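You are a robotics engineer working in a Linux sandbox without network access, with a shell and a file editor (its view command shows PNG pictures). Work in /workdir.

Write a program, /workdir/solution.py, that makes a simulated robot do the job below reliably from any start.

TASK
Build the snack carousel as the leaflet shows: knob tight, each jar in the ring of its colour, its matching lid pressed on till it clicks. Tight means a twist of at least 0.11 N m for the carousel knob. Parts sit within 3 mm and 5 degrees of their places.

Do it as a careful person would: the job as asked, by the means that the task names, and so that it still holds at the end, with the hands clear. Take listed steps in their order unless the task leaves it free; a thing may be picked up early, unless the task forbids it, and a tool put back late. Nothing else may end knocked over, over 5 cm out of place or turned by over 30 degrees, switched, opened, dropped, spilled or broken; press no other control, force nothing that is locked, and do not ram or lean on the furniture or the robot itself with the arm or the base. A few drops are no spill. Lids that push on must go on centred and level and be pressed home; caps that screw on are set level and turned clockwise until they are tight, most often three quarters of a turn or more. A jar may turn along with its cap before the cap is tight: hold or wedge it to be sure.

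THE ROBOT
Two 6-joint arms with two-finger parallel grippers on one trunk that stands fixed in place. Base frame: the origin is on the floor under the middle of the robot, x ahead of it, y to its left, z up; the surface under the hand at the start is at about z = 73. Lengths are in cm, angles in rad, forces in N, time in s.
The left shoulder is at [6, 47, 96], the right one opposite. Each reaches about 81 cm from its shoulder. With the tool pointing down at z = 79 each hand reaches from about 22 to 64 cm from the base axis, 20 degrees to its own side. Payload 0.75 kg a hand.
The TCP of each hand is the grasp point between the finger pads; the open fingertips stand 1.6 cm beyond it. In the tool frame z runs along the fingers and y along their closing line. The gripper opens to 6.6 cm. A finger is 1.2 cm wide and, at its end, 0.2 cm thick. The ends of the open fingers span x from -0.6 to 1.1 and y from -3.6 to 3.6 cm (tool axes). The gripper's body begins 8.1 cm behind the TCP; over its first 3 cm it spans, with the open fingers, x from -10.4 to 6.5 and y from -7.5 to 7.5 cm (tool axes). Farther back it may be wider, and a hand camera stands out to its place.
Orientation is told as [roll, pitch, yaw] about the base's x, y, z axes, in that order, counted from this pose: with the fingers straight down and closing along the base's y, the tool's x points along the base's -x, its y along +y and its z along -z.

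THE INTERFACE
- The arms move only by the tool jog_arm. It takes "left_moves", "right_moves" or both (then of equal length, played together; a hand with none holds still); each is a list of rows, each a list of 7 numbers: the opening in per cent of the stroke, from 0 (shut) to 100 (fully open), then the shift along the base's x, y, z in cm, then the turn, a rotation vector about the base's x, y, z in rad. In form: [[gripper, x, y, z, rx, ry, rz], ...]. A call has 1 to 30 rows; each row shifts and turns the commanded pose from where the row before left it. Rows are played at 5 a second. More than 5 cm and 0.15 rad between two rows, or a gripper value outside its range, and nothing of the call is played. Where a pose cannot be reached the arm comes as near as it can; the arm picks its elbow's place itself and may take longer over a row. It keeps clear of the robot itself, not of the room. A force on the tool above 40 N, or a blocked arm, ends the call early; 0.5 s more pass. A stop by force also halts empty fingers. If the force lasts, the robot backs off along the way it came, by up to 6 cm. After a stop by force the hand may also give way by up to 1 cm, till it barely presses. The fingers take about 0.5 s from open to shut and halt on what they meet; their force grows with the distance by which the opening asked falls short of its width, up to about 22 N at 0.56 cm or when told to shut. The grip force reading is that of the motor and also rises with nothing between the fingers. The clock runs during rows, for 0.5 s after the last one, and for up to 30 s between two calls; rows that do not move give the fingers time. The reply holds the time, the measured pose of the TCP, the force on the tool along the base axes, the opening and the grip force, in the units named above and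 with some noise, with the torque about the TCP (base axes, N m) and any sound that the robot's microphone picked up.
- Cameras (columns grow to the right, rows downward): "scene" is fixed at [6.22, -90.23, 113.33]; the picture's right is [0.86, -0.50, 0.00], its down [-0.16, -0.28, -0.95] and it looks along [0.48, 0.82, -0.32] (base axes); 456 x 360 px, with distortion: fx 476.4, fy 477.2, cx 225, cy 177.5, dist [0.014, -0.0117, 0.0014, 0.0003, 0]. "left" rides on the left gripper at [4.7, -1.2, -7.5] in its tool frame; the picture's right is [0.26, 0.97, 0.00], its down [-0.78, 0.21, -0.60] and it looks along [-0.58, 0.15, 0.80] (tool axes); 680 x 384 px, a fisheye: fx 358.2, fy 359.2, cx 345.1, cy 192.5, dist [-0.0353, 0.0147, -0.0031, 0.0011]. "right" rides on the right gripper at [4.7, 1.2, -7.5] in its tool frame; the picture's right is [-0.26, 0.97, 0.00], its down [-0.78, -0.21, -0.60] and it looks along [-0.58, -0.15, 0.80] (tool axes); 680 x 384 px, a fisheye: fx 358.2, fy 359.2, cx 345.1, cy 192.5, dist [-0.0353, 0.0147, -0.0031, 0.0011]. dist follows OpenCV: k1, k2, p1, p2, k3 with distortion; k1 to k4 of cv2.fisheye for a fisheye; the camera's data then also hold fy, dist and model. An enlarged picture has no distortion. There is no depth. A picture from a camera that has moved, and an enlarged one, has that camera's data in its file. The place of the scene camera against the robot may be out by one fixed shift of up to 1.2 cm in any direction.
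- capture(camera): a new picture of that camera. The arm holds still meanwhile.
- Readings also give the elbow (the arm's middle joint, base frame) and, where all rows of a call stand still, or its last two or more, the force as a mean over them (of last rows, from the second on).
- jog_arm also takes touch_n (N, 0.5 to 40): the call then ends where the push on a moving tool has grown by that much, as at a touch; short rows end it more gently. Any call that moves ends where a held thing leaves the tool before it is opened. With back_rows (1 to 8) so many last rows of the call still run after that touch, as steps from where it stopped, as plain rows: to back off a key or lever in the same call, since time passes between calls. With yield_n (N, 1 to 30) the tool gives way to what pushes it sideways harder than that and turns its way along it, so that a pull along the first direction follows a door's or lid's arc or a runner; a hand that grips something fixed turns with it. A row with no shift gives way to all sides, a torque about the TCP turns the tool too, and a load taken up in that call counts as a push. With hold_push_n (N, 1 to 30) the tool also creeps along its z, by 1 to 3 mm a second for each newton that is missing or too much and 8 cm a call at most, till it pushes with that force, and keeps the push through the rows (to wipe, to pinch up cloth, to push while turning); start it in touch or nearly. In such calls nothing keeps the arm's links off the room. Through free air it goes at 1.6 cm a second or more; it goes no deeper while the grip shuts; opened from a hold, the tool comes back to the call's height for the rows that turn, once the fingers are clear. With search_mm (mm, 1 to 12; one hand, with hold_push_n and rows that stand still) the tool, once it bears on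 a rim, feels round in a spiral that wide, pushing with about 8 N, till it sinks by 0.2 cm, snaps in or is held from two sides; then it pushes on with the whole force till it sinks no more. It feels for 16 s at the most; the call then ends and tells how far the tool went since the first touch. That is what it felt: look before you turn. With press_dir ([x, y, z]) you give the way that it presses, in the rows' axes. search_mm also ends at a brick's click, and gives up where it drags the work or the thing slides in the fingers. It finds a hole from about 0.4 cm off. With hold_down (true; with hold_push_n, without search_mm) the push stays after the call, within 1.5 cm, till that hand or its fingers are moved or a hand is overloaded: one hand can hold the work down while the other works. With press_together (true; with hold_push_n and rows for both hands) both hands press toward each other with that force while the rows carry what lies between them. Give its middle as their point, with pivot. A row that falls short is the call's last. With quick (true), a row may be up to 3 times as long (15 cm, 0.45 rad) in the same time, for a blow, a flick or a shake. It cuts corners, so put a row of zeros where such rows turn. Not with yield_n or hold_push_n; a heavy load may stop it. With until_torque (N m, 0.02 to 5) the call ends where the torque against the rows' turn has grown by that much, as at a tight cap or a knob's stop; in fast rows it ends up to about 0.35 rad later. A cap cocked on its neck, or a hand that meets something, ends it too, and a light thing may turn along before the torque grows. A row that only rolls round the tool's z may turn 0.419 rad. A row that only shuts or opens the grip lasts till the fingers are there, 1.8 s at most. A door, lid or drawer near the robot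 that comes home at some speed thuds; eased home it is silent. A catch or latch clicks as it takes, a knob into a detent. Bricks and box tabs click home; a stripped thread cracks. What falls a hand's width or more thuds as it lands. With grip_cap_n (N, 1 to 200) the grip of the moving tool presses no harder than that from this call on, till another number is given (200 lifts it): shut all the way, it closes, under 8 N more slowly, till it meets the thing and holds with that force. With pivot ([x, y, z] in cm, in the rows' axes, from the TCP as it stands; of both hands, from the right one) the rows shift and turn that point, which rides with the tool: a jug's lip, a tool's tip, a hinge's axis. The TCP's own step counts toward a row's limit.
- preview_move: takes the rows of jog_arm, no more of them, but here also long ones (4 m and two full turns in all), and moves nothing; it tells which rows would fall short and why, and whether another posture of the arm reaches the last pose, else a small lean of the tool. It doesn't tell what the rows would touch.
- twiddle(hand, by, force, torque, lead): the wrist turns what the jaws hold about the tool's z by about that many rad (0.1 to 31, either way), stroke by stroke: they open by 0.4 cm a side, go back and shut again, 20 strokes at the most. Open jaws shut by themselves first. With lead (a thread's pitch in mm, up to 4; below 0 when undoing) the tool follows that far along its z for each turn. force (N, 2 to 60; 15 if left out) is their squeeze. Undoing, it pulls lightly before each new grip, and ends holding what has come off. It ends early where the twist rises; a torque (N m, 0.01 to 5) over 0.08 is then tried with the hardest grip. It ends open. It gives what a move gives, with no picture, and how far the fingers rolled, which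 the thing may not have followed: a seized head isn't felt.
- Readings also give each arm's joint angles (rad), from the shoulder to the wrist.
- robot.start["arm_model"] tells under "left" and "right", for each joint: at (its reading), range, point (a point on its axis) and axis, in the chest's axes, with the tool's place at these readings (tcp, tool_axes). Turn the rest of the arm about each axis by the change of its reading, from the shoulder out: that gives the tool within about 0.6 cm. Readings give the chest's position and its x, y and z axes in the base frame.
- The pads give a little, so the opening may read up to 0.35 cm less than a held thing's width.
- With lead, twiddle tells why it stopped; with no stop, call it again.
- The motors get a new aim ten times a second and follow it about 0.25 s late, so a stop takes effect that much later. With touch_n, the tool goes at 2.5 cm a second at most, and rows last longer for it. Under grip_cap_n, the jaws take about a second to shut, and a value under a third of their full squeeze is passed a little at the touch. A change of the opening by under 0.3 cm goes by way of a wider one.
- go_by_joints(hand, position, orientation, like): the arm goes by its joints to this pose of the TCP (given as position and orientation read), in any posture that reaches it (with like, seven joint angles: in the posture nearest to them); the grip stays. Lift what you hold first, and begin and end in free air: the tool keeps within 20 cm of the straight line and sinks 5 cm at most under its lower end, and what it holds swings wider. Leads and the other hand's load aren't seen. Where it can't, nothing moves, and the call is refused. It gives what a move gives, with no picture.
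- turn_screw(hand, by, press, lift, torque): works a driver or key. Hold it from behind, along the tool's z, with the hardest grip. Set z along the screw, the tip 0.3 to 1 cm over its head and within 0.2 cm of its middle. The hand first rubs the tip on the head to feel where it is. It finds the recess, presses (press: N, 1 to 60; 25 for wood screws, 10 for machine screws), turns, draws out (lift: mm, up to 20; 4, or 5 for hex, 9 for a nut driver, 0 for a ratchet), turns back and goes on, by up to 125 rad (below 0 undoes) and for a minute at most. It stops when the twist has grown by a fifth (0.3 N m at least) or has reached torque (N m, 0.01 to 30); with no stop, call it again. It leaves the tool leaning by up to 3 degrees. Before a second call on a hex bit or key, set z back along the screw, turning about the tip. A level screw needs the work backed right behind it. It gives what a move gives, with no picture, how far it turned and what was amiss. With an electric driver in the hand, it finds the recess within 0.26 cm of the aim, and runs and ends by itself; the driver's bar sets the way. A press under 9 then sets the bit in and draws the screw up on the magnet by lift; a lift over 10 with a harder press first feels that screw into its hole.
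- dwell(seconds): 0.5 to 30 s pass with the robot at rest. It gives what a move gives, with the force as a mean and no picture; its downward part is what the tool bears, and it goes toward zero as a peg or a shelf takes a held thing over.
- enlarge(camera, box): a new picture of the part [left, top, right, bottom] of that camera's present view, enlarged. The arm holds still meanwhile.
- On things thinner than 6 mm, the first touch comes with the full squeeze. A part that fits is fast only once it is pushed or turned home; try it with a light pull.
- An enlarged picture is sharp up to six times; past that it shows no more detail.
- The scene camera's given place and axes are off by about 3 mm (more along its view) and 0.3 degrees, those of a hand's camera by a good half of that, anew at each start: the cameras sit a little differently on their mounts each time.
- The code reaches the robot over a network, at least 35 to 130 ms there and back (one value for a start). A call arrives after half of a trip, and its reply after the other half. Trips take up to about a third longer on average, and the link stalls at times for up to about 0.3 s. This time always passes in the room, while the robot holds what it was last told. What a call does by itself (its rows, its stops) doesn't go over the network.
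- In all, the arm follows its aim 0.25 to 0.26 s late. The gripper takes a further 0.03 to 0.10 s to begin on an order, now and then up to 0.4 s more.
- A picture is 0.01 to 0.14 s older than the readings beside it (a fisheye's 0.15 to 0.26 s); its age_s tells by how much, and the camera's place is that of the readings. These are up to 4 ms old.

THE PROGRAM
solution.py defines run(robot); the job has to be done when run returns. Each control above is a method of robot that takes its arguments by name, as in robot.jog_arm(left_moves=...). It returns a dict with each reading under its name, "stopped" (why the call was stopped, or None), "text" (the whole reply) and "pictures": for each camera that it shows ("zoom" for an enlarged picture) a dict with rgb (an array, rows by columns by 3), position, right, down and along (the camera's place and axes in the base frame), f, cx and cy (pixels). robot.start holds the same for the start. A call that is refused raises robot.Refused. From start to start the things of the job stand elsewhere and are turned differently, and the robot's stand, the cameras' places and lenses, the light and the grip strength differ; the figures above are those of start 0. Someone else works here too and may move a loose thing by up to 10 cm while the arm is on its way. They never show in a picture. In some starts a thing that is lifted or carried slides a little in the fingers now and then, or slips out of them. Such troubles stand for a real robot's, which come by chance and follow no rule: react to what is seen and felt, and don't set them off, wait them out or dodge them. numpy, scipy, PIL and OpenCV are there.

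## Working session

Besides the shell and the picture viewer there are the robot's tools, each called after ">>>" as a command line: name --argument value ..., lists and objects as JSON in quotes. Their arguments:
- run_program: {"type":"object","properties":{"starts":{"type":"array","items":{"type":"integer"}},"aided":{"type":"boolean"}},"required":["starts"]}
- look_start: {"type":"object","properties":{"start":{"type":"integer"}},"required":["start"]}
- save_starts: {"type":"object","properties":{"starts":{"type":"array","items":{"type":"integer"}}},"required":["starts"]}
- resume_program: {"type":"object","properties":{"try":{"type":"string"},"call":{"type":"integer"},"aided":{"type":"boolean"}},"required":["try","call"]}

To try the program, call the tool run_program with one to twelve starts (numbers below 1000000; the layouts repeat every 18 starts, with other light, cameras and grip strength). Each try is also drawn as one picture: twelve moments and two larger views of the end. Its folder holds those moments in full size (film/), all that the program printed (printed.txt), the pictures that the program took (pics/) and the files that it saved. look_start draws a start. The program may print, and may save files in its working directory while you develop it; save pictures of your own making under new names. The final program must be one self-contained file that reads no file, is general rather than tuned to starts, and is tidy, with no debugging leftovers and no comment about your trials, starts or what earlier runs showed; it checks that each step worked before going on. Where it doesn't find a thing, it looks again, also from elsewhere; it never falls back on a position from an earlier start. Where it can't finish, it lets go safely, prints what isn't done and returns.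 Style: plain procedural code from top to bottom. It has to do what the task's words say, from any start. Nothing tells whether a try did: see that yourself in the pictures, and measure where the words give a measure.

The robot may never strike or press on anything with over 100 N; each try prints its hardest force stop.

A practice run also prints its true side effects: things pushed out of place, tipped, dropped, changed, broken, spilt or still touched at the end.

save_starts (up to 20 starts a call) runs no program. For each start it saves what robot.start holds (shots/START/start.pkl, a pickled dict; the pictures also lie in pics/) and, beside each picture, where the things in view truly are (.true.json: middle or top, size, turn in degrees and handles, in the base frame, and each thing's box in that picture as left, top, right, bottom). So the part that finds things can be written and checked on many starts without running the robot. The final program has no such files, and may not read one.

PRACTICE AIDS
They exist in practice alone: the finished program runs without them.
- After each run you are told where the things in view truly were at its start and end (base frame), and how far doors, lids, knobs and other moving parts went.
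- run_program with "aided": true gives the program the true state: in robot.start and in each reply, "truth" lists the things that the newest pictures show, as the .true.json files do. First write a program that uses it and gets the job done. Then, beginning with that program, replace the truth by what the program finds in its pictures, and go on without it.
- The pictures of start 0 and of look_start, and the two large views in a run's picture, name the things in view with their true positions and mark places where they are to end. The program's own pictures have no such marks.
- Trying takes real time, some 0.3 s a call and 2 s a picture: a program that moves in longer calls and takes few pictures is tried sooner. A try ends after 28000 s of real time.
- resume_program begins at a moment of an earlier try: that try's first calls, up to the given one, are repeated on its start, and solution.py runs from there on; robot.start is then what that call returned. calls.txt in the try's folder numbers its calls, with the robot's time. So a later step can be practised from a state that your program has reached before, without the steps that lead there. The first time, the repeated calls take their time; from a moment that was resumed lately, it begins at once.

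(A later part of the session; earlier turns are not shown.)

>>> run_program --starts '[20001,31416,47113,58208,69315,70426,81533,92646,203759,314862,425977,536084]'

```text
start 20001: the program ran to its end; ended at 1356 s after 674 calls; force stops 0; side effects: none; picture: runs/035_start20001/film.png
truly, at the start (base frame, cm): carousel base middle [52.0, 0.0, 81.0], turned -90.0 degrees; bearing ring middle [32.6, 12.7, 74.3], turned 49.0 degrees; carousel turntable middle [53.8, 24.4, 75.8], turned 174.0 degrees; carousel column middle [29.0, 21.4, 76.0], turned 113.0 degrees; red snack jar middle [53.0, -32.1, 77.4], turned 156.0 degrees; yellow snack jar middle [76.2, -33.3, 76.5], turned 154.0 degrees; green snack jar middle [31.7, -11.7, 77.4], turned 141.0 degrees; blue snack jar middle [39.7, -44.3, 76.5], turned 167.0 degrees; purple snack jar middle [62.3, -43.0, 75.7], turned 177.0 degrees; carousel knob middle [34.9, 24.4, 75.5], turned -164.0 degrees; red jar lid middle [35.3, -2.4, 75.2], turned 23.0 degrees; yellow jar lid middle [41.8, -24.9, 75.2], turned -90.0 degrees; green jar lid middle [61.4, -28.6, 75.2], turned 78.0 degrees; blue jar lid middle [31.7, -26.7, 75.2], turned -51.0 degrees; purple jar lid middle [50.3, -21.6, 75.2], turned 127.0 degrees; carousel board middle [48.5, 0.0, 73.4], turned -90.0 degrees
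truly, at the end (base frame, cm): carousel base middle [52.0, 0.0, 81.0], turned -91.0 degrees; carousel turntable middle [52.0, 0.0, 78.6], turned 134.0 degrees; carousel column middle [52.0, 0.0, 83.6], turned -5.0 degrees; yellow snack jar middle [48.9, 6.3, 80.5], turned 57.0 degrees; green snack jar middle [45.1, -0.9, 80.7], turned 159.0 degrees; blue snack jar middle [50.8, -6.8, 80.9], turned -75.0 degrees; purple snack jar middle [58.2, -3.2, 80.8], turned 131.0 degrees; carousel knob middle [52.0, 0.0, 88.4], turned 125.0 degrees; red jar lid middle [57.0, 5.0, 84.4], turned -126.0 degrees; yellow jar lid middle [48.9, 6.5, 84.4], turned 180.0 degrees; green jar lid middle [45.1, -0.8, 84.5], turned 103.0 degrees; blue jar lid middle [50.8, -6.7, 84.7], turned 22.0 degrees; purple jar lid middle [58.2, -3.1, 84.7], turned -68.0 degrees
The carousel is built.

start 31416: the program ran to its end; ended at 1306 s after 656 calls; force stops 0; side effects: none; picture: runs/035_start31416/film.png
truly, at the start (base frame, cm): carousel base middle [52.0, 5.0, 81.0], turned -90.0 degrees; bearing ring middle [57.4, 22.7, 74.3], turned -68.0 degrees; carousel turntable middle [50.6, 41.1, 75.8], turned -77.0 degrees; carousel column middle [36.3, 3.4, 76.9], turned -180.0 degrees; red snack jar middle [61.0, -20.2, 77.4], turned -120.0 degrees; yellow snack jar middle [52.3, -11.5, 77.4], turned -106.0 degrees; green snack jar middle [61.0, -11.5, 77.4], turned -92.0 degrees; blue snack jar middle [35.3, -15.5, 77.4], turned -92.0 degrees; purple snack jar middle [54.1, -35.0, 77.0], turned -167.0 degrees; carousel knob middle [29.5, 37.2, 74.6], turned 102.0 degrees; red jar lid middle [31.6, -4.2, 75.2], turned -66.0 degrees; yellow jar lid middle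 [46.9, -19.8, 75.2], turned -21.0 degrees; green jar lid middle [44.1, -34.0, 75.0], turned -12.0 degrees; blue jar lid middle [71.3, -27.7, 74.3], turned -134.0 degrees; purple jar lid middle [34.6, -25.6, 75.2], turned -39.0 degrees; carousel board middle [48.5, 5.0, 73.4], turned -90.0 degrees
truly, at the end (base frame, cm): carousel base middle [52.1, 4.9, 81.0], turned -91.0 degrees; carousel turntable middle [52.1, 4.9, 78.6], turned -109.0 degrees; carousel column middle [52.1, 5.0, 83.6], turned -165.0 degrees; red snack jar middle [45.5, 7.3, 80.7], turned -167.0 degrees; yellow snack jar middle [47.9, -0.5, 80.9], turned -64.0 degrees; green snack jar middle [56.1, -0.7, 80.8], turned -38.0 degrees; blue snack jar middle [58.9, 6.9, 80.6], turned 17.0 degrees; purple snack jar middle [52.3, 11.9, 80.5], turned 136.0 degrees; carousel knob middle [52.1, 4.9, 88.4], turned 32.0 degrees; red jar lid middle [45.6, 7.4, 84.5], turned 139.0 degrees; yellow jar lid middle [47.9, -0.4, 84.7], turned -32.0 degrees; green jar lid middle [56.2, -0.6, 84.7], turned 109.0 degrees; blue jar lid middle [58.9, 7.0, 84.4], turned 36.0 degrees; purple jar lid middle [52.3, 12.0, 84.4], turned 165.0 degrees
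The carousel is built.

start 47113: the program ran to its end; ended at 972 s after 436 calls; force stops 0; side effects: none; picture: runs/035_start47113/film.png
truly, at the start (base frame, cm): carousel base middle [47.0, 0.0, 81.0], turned -90.0 degrees; bearing ring middle [26.6, 16.8, 74.3], turned 15.0 degrees; carousel turntable middle [46.7, 34.5, 75.8], turned 97.0 degrees; carousel column middle [28.9, -4.1, 76.9], turned 136.0 degrees; red snack jar middle [61.7, -45.7, 76.5], turned 149.0 degrees; yellow snack jar middle [46.8, -40.8, 76.9], turned 174.0 degrees; green snack jar middle [56.0, -16.5, 77.4], turned -92.0 degrees; blue snack jar middle [68.7, -31.4, 76.5], turned 179.0 degrees; purple snack jar middle [56.0, -33.8, 77.4], turned -64.0 degrees; carousel knob middle [27.5, 37.3, 75.5], turned -93.0 degrees; red jar lid middle [44.8, -25.4, 75.2], turned 127.0 degrees; yellow jar lid middle [30.6, 3.0, 75.2], turned -96.0 degrees; green jar lid middle [30.2, -38.7, 75.1], turned 63.0 degrees; blue jar lid middle [28.5, -29.3, 75.2], turned -161.0 degrees; purple jar lid middle [26.1, -17.0, 75.2], turned -90.0 degrees; carousel board middle [43.5, 0.0, 73.4], turned -90.0 degrees
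truly, at the end (base frame, cm): carousel base middle [47.1, -0.2, 81.0], turned -91.0 degrees; carousel turntable middle [47.1, -0.2, 78.6], turned -154.0 degrees; carousel column middle [47.1, -0.2, 83.6], turned -26.0 degrees; red snack jar middle [44.0, 6.1, 80.5], turned 78.0 degrees; yellow snack jar middle [40.2, -1.2, 80.7], turned -117.0 degrees; green snack jar middle [66.3, -20.4, 75.7], turned -160.0 degrees; blue snack jar middle [53.2, -3.4, 80.8], turned -90.0 degrees; purple snack jar middle [52.1, 4.7, 80.6], turned 153.0 degrees; carousel knob middle [47.1, -0.2, 88.4], turned 27.0 degrees; red jar lid middle [44.9, -25.4, 75.2], turned 127.0 degrees; yellow jar lid middle [30.7, 3.0, 75.2], turned -96.0 degrees; green jar lid middle [30.3, -38.8, 75.1], turned 63.0 degrees; blue jar lid middle [28.6, -29.3, 75.2], turned -161.0 degrees; purple jar lid middle [26.0, -17.0, 75.1], turned -90.0 degrees
Setback: the green jar slipped out of the fingers.
Setback: no hand can take the green jar.
Setback: no hand can take the green jar.
Setback: no hand can take the green jar.
Setback: no hand can take the green jar.
Setback: no hand can take the green jar.
Setback: no hand can take the green jar.
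Setback: no hand can take the green jar.
Setback: no hand can take the green jar.
Giving up: the green jar could not be fitted.
Not done: green jar, red lid, yellow lid, green lid, blue lid, purple lid.

start 58208: the program ran to its end; ended at 1354 s after 661 calls; force stops 0; side effects: none; picture: runs/035_start58208/film.png
truly, at the start (base frame, cm): carousel base middle [52.0, 5.0, 81.0], turned -90.0 degrees; bearing ring middle [31.3, 21.7, 74.3], turned 136.0 degrees; carousel turntable middle [53.0, 29.5, 75.8], turned -65.0 degrees; carousel column middle [29.3, 34.5, 76.0], turned 142.0 degrees; red snack jar middle [62.2, -19.5, 77.4], turned 168.0 degrees; yellow snack jar middle [35.4, -14.8, 77.4], turned 134.0 degrees; green snack jar middle [61.0, -11.5, 77.4], turned -92.0 degrees; blue snack jar middle [51.9, -17.0, 77.4], turned 106.0 degrees; purple snack jar middle [63.5, -32.0, 77.4], turned -153.0 degrees; carousel knob middle [36.8, 50.2, 74.6], turned -144.0 degrees; red jar lid middle [41.2, -24.7, 75.2], turned -16.0 degrees; yellow jar lid middle [53.9, -39.1, 74.3], turned -167.0 degrees; green jar lid middle [31.9, -25.0, 75.2], turned -138.0 degrees; blue jar lid middle [38.5, -35.1, 74.9], turned 10.0 degrees; purple jar lid middle [31.6, 7.8, 75.2], turned 42.0 degrees; carousel board middle [48.5, 5.0, 73.4], turned -90.0 degrees
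truly, at the end (base frame, cm): carousel base middle [52.0, 5.1, 81.0], turned -90.0 degrees; carousel turntable middle [52.0, 5.1, 78.6], turned -41.0 degrees; carousel column middle [52.0, 5.1, 83.6], turned 178.0 degrees; red snack jar middle [47.5, -0.1, 80.8], turned -180.0 degrees; yellow snack jar middle [55.6, -0.8, 80.9], turned -174.0 degrees; green snack jar middle [58.8, 6.7, 80.7], turned 37.0 degrees; blue snack jar middle [52.7, 12.1, 80.5], turned -28.0 degrees; purple snack jar middle [45.6, 7.9, 80.6], turned 169.0 degrees; carousel knob middle [52.0, 5.1, 88.4], turned -74.0 degrees; red jar lid middle [47.4, 0.0, 84.7], turned -46.0 degrees; yellow jar lid middle [55.6, -0.7, 84.7], turned -59.0 degrees; green jar lid middle [58.8, 6.8, 84.6], turned -94.0 degrees; blue jar lid middle [52.6, 12.2, 84.4], turned 10.0 degrees; purple jar lid middle [45.6, 8.0, 84.4], turned -88.0 degrees
The carousel is built.

start 69315: the program ran to its end; ended at 1226 s after 603 calls; force stops 0; side effects: none; picture: runs/035_start69315/film.png
truly, at the start (base frame, cm): carousel base middle [47.0, 0.0, 81.0], turned -90.0 degrees; bearing ring middle [28.0, 39.5, 74.0], turned 138.0 degrees; carousel turntable middle [48.0, 24.5, 75.8], turned -65.0 degrees; carousel column middle [23.4, 30.1, 76.0], turned -177.0 degrees; red snack jar middle [51.2, -32.2, 77.4], turned 147.0 degrees; yellow snack jar middle [28.7, 7.8, 77.4], turned 38.0 degrees; green snack jar middle [72.2, -23.0, 76.5], turned -163.0 degrees; blue snack jar middle [39.1, -46.9, 76.5], turned 26.0 degrees; purple snack jar middle [51.2, -42.8, 76.5], turned -73.0 degrees; carousel knob middle [27.3, 19.5, 75.5], turned -174.0 degrees; red jar lid middle [30.1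, -6.7, 75.2], turned 119.0 degrees; yellow jar lid middle [27.1, -30.0, 75.2], turned -88.0 degrees; green jar lid middle [48.1, -19.6, 75.2], turned -107.0 degrees; blue jar lid middle [68.5, -37.4, 74.3], turned 132.0 degrees; purple jar lid middle [35.3, -20.8, 75.2], turned 83.0 degrees; carousel board middle [43.5, 0.0, 73.4], turned -90.0 degrees
truly, at the end (base frame, cm): carousel base middle [47.1, -0.1, 81.0], turned -90.0 degrees; carousel turntable middle [47.1, -0.1, 78.6], turned -110.0 degrees; carousel column middle [47.1, 0.0, 83.6], turned 178.0 degrees; red snack jar middle [40.6, 2.5, 80.6], turned 116.0 degrees; yellow snack jar middle [42.8, -5.5, 80.8], turned 10.0 degrees; green snack jar middle [51.0, -5.9, 80.9], turned -48.0 degrees; blue snack jar middle [53.9, 1.8, 80.7], turned -79.0 degrees; purple snack jar middle [47.3, 6.9, 80.5], turned 164.0 degrees; carousel knob middle [47.1, -0.1, 88.4], turned -55.0 degrees; red jar lid middle [40.6, 2.6, 84.5], turned 4.0 degrees; yellow jar lid middle [42.8, -5.4, 84.7], turned 3.0 degrees; green jar lid middle [51.0, -5.7, 84.7], turned 28.0 degrees; blue jar lid middle [53.8, 1.9, 84.5], turned -73.0 degrees; purple jar lid middle [47.3, 7.0, 84.4], turned 19.0 degrees
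The carousel is built.

start 70426: the program ran to its end; ended at 1227 s after 609 calls; force stops 0; side effects: none; picture: runs/035_start70426/film.png
truly, at the start (base frame, cm): carousel base middle [47.0, 0.0, 81.0], turned -90.0 degrees; bearing ring middle [28.1, 18.5, 74.3], turned -113.0 degrees; carousel turntable middle [49.5, 28.8, 75.8], turned 176.0 degrees; carousel column middle [33.1, 5.3, 76.9], turned 25.0 degrees; red snack jar middle [36.4, -36.6, 77.4], turned -94.0 degrees; yellow snack jar middle [27.9, -28.7, 77.4], turned -100.0 degrees; green snack jar middle [65.1, -25.9, 76.5], turned -92.0 degrees; blue snack jar middle [47.3, -25.2, 77.4], turned -78.0 degrees; purple snack jar middle [51.1, -33.8, 77.4], turned -31.0 degrees; carousel knob middle [28.8, 28.1, 75.5], turned -6.0 degrees; red jar lid middle [27.9, -5.9, 75.2], turned -113.0 degrees; yellow jar lid middle [36.0, -26.6, 75.2], turned 75.0 degrees; green jar lid middle [49.3, -45.2, 74.3], turned 132.0 degrees; blue jar lid middle [68.5, -40.9, 74.3], turned 7.0 degrees; purple jar lid middle [28.8, -17.8, 75.2], turned -110.0 degrees; carousel board middle [43.5, 0.0, 73.4], turned -90.0 degrees
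truly, at the end (base frame, cm): carousel base middle [47.2, 0.1, 81.0], turned -93.0 degrees; carousel turntable middle [47.2, 0.1, 78.6], turned -153.0 degrees; carousel column middle [47.3, 0.2, 83.6], turned 95.0 degrees; red snack jar middle [44.1, 6.4, 80.6], turned -178.0 degrees; yellow snack jar middle [40.3, -1.0, 80.8], turned -59.0 degrees; green snack jar middle [46.3, -6.7, 80.9], turned -52.0 degrees; blue snack jar middle [53.5, -2.9, 80.7], turned 49.0 degrees; purple snack jar middle [52.2, 5.2, 80.5], turned 134.0 degrees; carousel knob middle [47.2, 0.1, 88.4], turned 93.0 degrees; red jar lid middle [44.2, 6.5, 84.4], turned 123.0 degrees; yellow jar lid middle [40.4, -0.9, 84.7], turned -87.0 degrees; green jar lid middle [46.4, -6.6, 84.8], turned -178.0 degrees; blue jar lid middle [53.6, -2.8, 84.5], turned 36.0 degrees; purple jar lid middle [52.3, 5.3, 84.3], turned -163.0 degrees
Setback: the knob stands otherwise than planned.
The carousel is built.

start 81533: the program ran to its end; ended at 1246 s after 591 calls; force stops 0; side effects: none; picture: runs/035_start81533/film.png
truly, at the start (base frame, cm): carousel base middle [47.0, 0.0, 81.0], turned -90.0 degrees; bearing ring middle [26.6, -1.4, 74.3], turned 20.0 degrees; carousel turntable middle [46.4, 27.3, 75.8], turned -175.0 degrees; carousel column middle [28.3, 36.3, 76.9], turned 12.0 degrees; red snack jar middle [30.3, -23.9, 77.4], turned -86.0 degrees; yellow snack jar middle [47.1, -18.6, 77.4], turned -146.0 degrees; green snack jar middle [56.0, -16.5, 77.4], turned -92.0 degrees; blue snack jar middle [54.9, -24.1, 77.4], turned 89.0 degrees; purple snack jar middle [60.2, -40.7, 76.9], turned 77.0 degrees; carousel knob middle [27.3, 27.3, 75.5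], turned 98.0 degrees; red jar lid middle [29.1, -14.6, 75.2], turned -93.0 degrees; yellow jar lid middle [39.6, -29.4, 75.2], turned -76.0 degrees; green jar lid middle [33.0, -38.8, 75.1], turned -48.0 degrees; blue jar lid middle [46.9, -38.8, 75.1], turned 97.0 degrees; purple jar lid middle [38.7, -16.5, 75.2], turned -90.0 degrees; carousel board middle [43.5, 0.0, 73.4], turned -90.0 degrees
truly, at the end (base frame, cm): carousel base middle [46.9, 0.0, 81.0], turned -92.0 degrees; carousel turntable middle [46.9, 0.0, 78.6], turned 67.0 degrees; carousel column middle [46.8, 0.0, 83.6], turned -79.0 degrees; red snack jar middle [53.2, -2.7, 80.8], turned 30.0 degrees; yellow snack jar middle [51.5, 5.3, 80.6], turned 51.0 degrees; green snack jar middle [43.3, 6.1, 80.5], turned 143.0 degrees; blue snack jar middle [40.1, -1.5, 80.7], turned 107.0 degrees; purple snack jar middle [46.1, -6.9, 80.9], turned 174.0 degrees; carousel knob middle [46.9, 0.0, 88.4], turned -134.0 degrees; red jar lid middle [53.2, -2.6, 84.7], turned 3.0 degrees; yellow jar lid middle [51.5, 5.4, 84.4], turned 0.0 degrees; green jar lid middle [43.3, 6.2, 84.4], turned 91.0 degrees; blue jar lid middle [40.1, -1.3, 84.5], turned 167.0 degrees; purple jar lid middle [46.1, -6.8, 84.7], turned 6.0 degrees
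The carousel is built.

start 92646: the program ran to its end; ended at 1250 s after 603 calls; force stops 0; side effects: none; picture: runs/035_start92646/film.png
truly, at the start (base frame, cm): carousel base middle [47.0, 0.0, 81.0], turned -90.0 degrees; bearing ring middle [28.8, -2.6, 74.3], turned 178.0 degrees; carousel turntable middle [48.0, 24.5, 75.8], turned -65.0 degrees; carousel column middle [29.5, 22.6, 76.9], turned 38.0 degrees; red snack jar middle [56.7, -21.2, 77.4], turned -23.0 degrees; yellow snack jar middle [72.6, -31.0, 76.5], turned 151.0 degrees; green snack jar middle [58.0, -44.9, 76.5], turned -94.0 degrees; blue snack jar middle [46.5, -21.4, 77.4], turned 105.0 degrees; purple snack jar middle [58.4, -33.7, 77.4], turned -87.0 degrees; carousel knob middle [30.8, 34.0, 75.5], turned 76.0 degrees; red jar lid middle [34.5, -24.2, 75.2], turned 13.0 degrees; yellow jar lid middle [46.6, -29.8, 75.2], turned 112.0 degrees; green jar lid middle [36.2, -35.2, 75.2], turned -108.0 degrees; blue jar lid middle [41.3, -44.6, 74.3], turned 83.0 degrees; purple jar lid middle [35.0, -16.4, 75.2], turned 177.0 degrees; carousel board middle [43.5, 0.0, 73.4], turned -90.0 degrees
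truly, at the end (base frame, cm): carousel base middle [47.1, -0.1, 81.0], turned -91.0 degrees; carousel turntable middle [47.1, -0.1, 78.6], turned -43.0 degrees; carousel column middle [47.1, -0.1, 83.6], turned 32.0 degrees; red snack jar middle [42.3, -5.1, 80.8], turned 75.0 degrees; yellow snack jar middle [50.5, -6.2, 80.9], turned -132.0 degrees; green snack jar middle [54.0, 1.2, 80.7], turned 51.0 degrees; blue snack jar middle [48.0, 6.9, 80.5], turned 9.0 degrees; purple snack jar middle [40.7, 2.9, 80.6], turned -121.0 degrees; carousel knob middle [47.1, -0.1, 88.4], turned 14.0 degrees; red jar lid middle [42.3, -5.0, 84.7], turned 33.0 degrees; yellow jar lid middle [50.5, -6.1, 84.8], turned -108.0 degrees; green jar lid middle [53.9, 1.3, 84.6], turned 80.0 degrees; blue jar lid middle [47.9, 7.0, 84.4], turned 66.0 degrees; purple jar lid middle [40.7, 3.0, 84.4], turned 85.0 degrees
The carousel is built.

start 203759: the program ran to its end; ended at 1357 s after 691 calls; force stops 0; side effects: none; picture: runs/035_start203759/film.png
truly, at the start (base frame, cm): carousel base middle [52.0, 5.0, 81.0], turned -90.0 degrees; bearing ring middle [30.6, 2.6, 74.1], turned 57.0 degrees; carousel turntable middle [53.0, 29.5, 75.8], turned -65.0 degrees; carousel column middle [29.3, 34.1, 76.0], turned 164.0 degrees; red snack jar middle [35.4, -14.6, 77.4], turned 167.0 degrees; yellow snack jar middle [52.3, -11.5, 77.4], turned -106.0 degrees; green snack jar middle [52.8, -20.0, 77.4], turned 171.0 degrees; blue snack jar middle [72.1, -24.4, 76.5], turned -116.0 degrees; purple snack jar middle [56.4, -41.6, 76.5], turned -53.0 degrees; carousel knob middle [32.0, 22.7, 75.5], turned 52.0 degrees; red jar lid middle [44.5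, -21.8, 75.2], turned 98.0 degrees; yellow jar lid middle [43.4, -37.8, 74.3], turned 33.0 degrees; green jar lid middle [61.0, -18.8, 75.2], turned 11.0 degrees; blue jar lid middle [31.0, -23.0, 75.2], turned 76.0 degrees; purple jar lid middle [43.7, -11.5, 75.2], turned -90.0 degrees; carousel board middle [48.5, 5.0, 73.4], turned -90.0 degrees
truly, at the end (base frame, cm): carousel base middle [52.2, 4.9, 81.0], turned -91.0 degrees; carousel turntable middle [52.2, 4.9, 78.6], turned 109.0 degrees; carousel column middle [52.2, 5.0, 83.6], turned -71.0 degrees; red snack jar middle [58.8, 7.2, 80.7], turned 3.0 degrees; yellow snack jar middle [52.1, 12.0, 80.5], turned 115.0 degrees; green snack jar middle [45.5, 7.1, 80.6], turned 124.0 degrees; blue snack jar middle [48.1, -0.7, 80.8], turned -70.0 degrees; purple snack jar middle [56.3, -0.6, 80.9], turned 52.0 degrees; carousel knob middle [52.2, 4.9, 88.4], turned 34.0 degrees; red jar lid middle [58.7, 7.3, 84.6], turned -45.0 degrees; yellow jar lid middle [52.1, 12.1, 84.4], turned 23.0 degrees; green jar lid middle [45.4, 7.2, 84.4], turned -77.0 degrees; blue jar lid middle [48.0, -0.6, 84.7], turned -45.0 degrees; purple jar lid middle [56.3, -0.5, 84.7], turned 108.0 degrees
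The carousel is built.

start 314862: the program ran to its end; ended at 1298 s after 653 calls; force stops 0; side effects: none; picture: runs/035_start314862/film.png
truly, at the start (base frame, cm): carousel base middle [52.0, 5.0, 81.0], turned -90.0 degrees; bearing ring middle [57.4, 22.7, 74.3], turned -68.0 degrees; carousel turntable middle [50.6, 41.1, 75.8], turned -78.0 degrees; carousel column middle [36.3, 3.4, 76.9], turned -180.0 degrees; red snack jar middle [61.0, -20.2, 77.4], turned -120.0 degrees; yellow snack jar middle [52.3, -11.5, 77.4], turned -106.0 degrees; green snack jar middle [61.0, -11.5, 77.4], turned -92.0 degrees; blue snack jar middle [35.3, -15.5, 77.4], turned -92.0 degrees; purple snack jar middle [54.1, -35.0, 77.0], turned -167.0 degrees; carousel knob middle [29.5, 37.2, 74.6], turned 102.0 degrees; red jar lid middle [31.6, -4.2, 75.2], turned -66.0 degrees; yellow jar lid middle [46.9, -19.8, 75.2], turned -21.0 degrees; green jar lid middle [44.1, -34.0, 75.0], turned -12.0 degrees; blue jar lid middle [71.3, -27.7, 74.3], turned -134.0 degrees; purple jar lid middle [34.6, -25.6, 75.2], turned -39.0 degrees; carousel board middle [48.5, 5.0, 73.4], turned -90.0 degrees
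truly, at the end (base frame, cm): carousel base middle [52.3, 5.2, 81.0], turned -92.0 degrees; carousel turntable middle [52.3, 5.2, 78.7], turned -113.0 degrees; carousel column middle [52.3, 5.2, 83.6], turned -149.0 degrees; red snack jar middle [45.8, 8.0, 80.6], turned -173.0 degrees; yellow snack jar middle [47.7, -0.1, 80.8], turned -69.0 degrees; green snack jar middle [55.8, -0.8, 80.9], turned -42.0 degrees; blue snack jar middle [59.0, 6.8, 80.7], turned 19.0 degrees; purple snack jar middle [52.9, 12.2, 80.5], turned 128.0 degrees; carousel knob middle [52.3, 5.2, 88.4], turned 30.0 degrees; red jar lid middle [45.7, 8.1, 84.4], turned -127.0 degrees; yellow jar lid middle [47.6, 0.1, 84.7], turned -30.0 degrees; green jar lid middle [55.8, -0.7, 84.8], turned -80.0 degrees; blue jar lid middle [59.0, 6.9, 84.6], turned 38.0 degrees; purple jar lid middle [52.8, 12.3, 84.4], turned 32.0 degrees
The carousel is built.

start 425977: the program ran to its end; ended at 1299 s after 609 calls; force stops 0; side effects: none; picture: runs/035_start425977/film.png
truly, at the start (base frame, cm): carousel base middle [47.0, 0.0, 81.0], turned -90.0 degrees; bearing ring middle [26.6, 16.8, 74.3], turned 15.0 degrees; carousel turntable middle [46.7, 34.5, 75.8], turned 97.0 degrees; carousel column middle [28.9, -4.1, 76.9], turned 136.0 degrees; red snack jar middle [61.7, -45.7, 76.5], turned 149.0 degrees; yellow snack jar middle [46.8, -40.8, 76.9], turned 174.0 degrees; green snack jar middle [56.0, -16.5, 77.4], turned -92.0 degrees; blue snack jar middle [68.7, -31.4, 76.5], turned 179.0 degrees; purple snack jar middle [56.0, -33.8, 77.4], turned -64.0 degrees; carousel knob middle [27.5, 37.3, 75.5], turned -93.0 degrees; red jar lid middle [44.8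, -25.4, 75.2], turned 127.0 degrees; yellow jar lid middle [30.6, 3.0, 75.2], turned -96.0 degrees; green jar lid middle [30.2, -38.7, 75.1], turned 63.0 degrees; blue jar lid middle [28.5, -29.3, 75.2], turned -161.0 degrees; purple jar lid middle [26.1, -17.0, 75.2], turned -90.0 degrees; carousel board middle [43.5, 0.0, 73.4], turned -90.0 degrees
truly, at the end (base frame, cm): carousel base middle [47.2, -0.1, 81.0], turned -90.0 degrees; carousel turntable middle [47.2, -0.1, 78.6], turned 108.0 degrees; carousel column middle [47.2, -0.1, 83.6], turned -144.0 degrees; red snack jar middle [53.8, 2.0, 80.6], turned -21.0 degrees; yellow snack jar middle [47.2, 6.9, 80.5], turned 99.0 degrees; green snack jar middle [40.5, 2.1, 80.7], turned -98.0 degrees; blue snack jar middle [43.0, -5.7, 80.9], turned -169.0 degrees; purple snack jar middle [51.3, -5.8, 80.8], turned 55.0 degrees; carousel knob middle [47.2, -0.1, 88.4], turned 28.0 degrees; red jar lid middle [53.9, 2.1, 84.4], turned -17.0 degrees; yellow jar lid middle [47.2, 7.0, 84.4], turned 110.0 degrees; green jar lid middle [40.5, 2.2, 84.6], turned 71.0 degrees; blue jar lid middle [43.1, -5.6, 84.7], turned 138.0 degrees; purple jar lid middle [51.3, -5.7, 84.7], turned 158.0 degrees
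The carousel is built.

start 536084: the program ran to its end; ended at 1377 s after 669 calls; force stops 0; side effects: none; picture: runs/035_start536084/film.png
truly, at the start (base frame, cm): carousel base middle [47.6, 2.8, 81.0], turned 93.0 degrees; bearing ring middle [28.1, -0.8, 74.3], turned -134.0 degrees; carousel turntable middle [45.6, 30.2, 75.8], turned -86.0 degrees; carousel column middle [28.8, 41.6, 76.0], turned -68.0 degrees; red snack jar middle [75.8, -33.1, 76.5], turned -160.0 degrees; yellow snack jar middle [41.2, -17.7, 77.4], turned -130.0 degrees; green snack jar middle [56.0, -16.5, 77.4], turned -92.0 degrees; blue snack jar middle [34.1, -46.6, 76.5], turned 36.0 degrees; purple snack jar middle [53.3, -43.7, 76.5], turned 20.0 degrees; carousel knob middle [29.6, 29.0, 75.5], turned 115.0 degrees; red jar lid middle [31.0, -31.8, 75.2], turned -15.0 degrees; yellow jar lid middle [30.4, -23.1, 75.2], turned 163.0 degrees; green jar lid middle [41.7, -26.6, 75.2], turned -86.0 degrees; blue jar lid middle [66.6, -27.8, 74.3], turned -22.0 degrees; purple jar lid middle [25.2, -10.8, 75.0], turned -87.0 degrees; carousel board middle [43.5, 0.0, 73.4], turned -90.0 degrees
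truly, at the end (base frame, cm): carousel base middle [47.9, 3.0, 81.0], turned 88.0 degrees; carousel turntable middle [47.9, 3.1, 78.6], turned 72.0 degrees; carousel column middle [48.0, 3.0, 83.6], turned 116.0 degrees; red snack jar middle [54.6, 0.8, 80.6], turned 9.0 degrees; yellow snack jar middle [52.1, 8.6, 80.9], turned 24.0 degrees; green snack jar middle [43.8, 8.7, 80.8], turned -136.0 degrees; blue snack jar middle [41.2, 0.8, 80.6], turned 129.0 degrees; purple snack jar middle [48.0, -4.1, 80.5], turned 153.0 degrees; carousel knob middle [47.9, 3.0, 88.4], turned -141.0 degrees; red jar lid middle [54.6, 0.7, 84.5], turned -117.0 degrees; yellow jar lid middle [52.1, 8.5, 84.7], turned 24.0 degrees; green jar lid middle [43.8, 8.6, 84.7], turned -177.0 degrees; blue jar lid middle [41.2, 0.7, 84.5], turned -102.0 degrees; purple jar lid middle [48.0, -4.2, 84.3], turned 164.0 degrees
The carousel is built.
```

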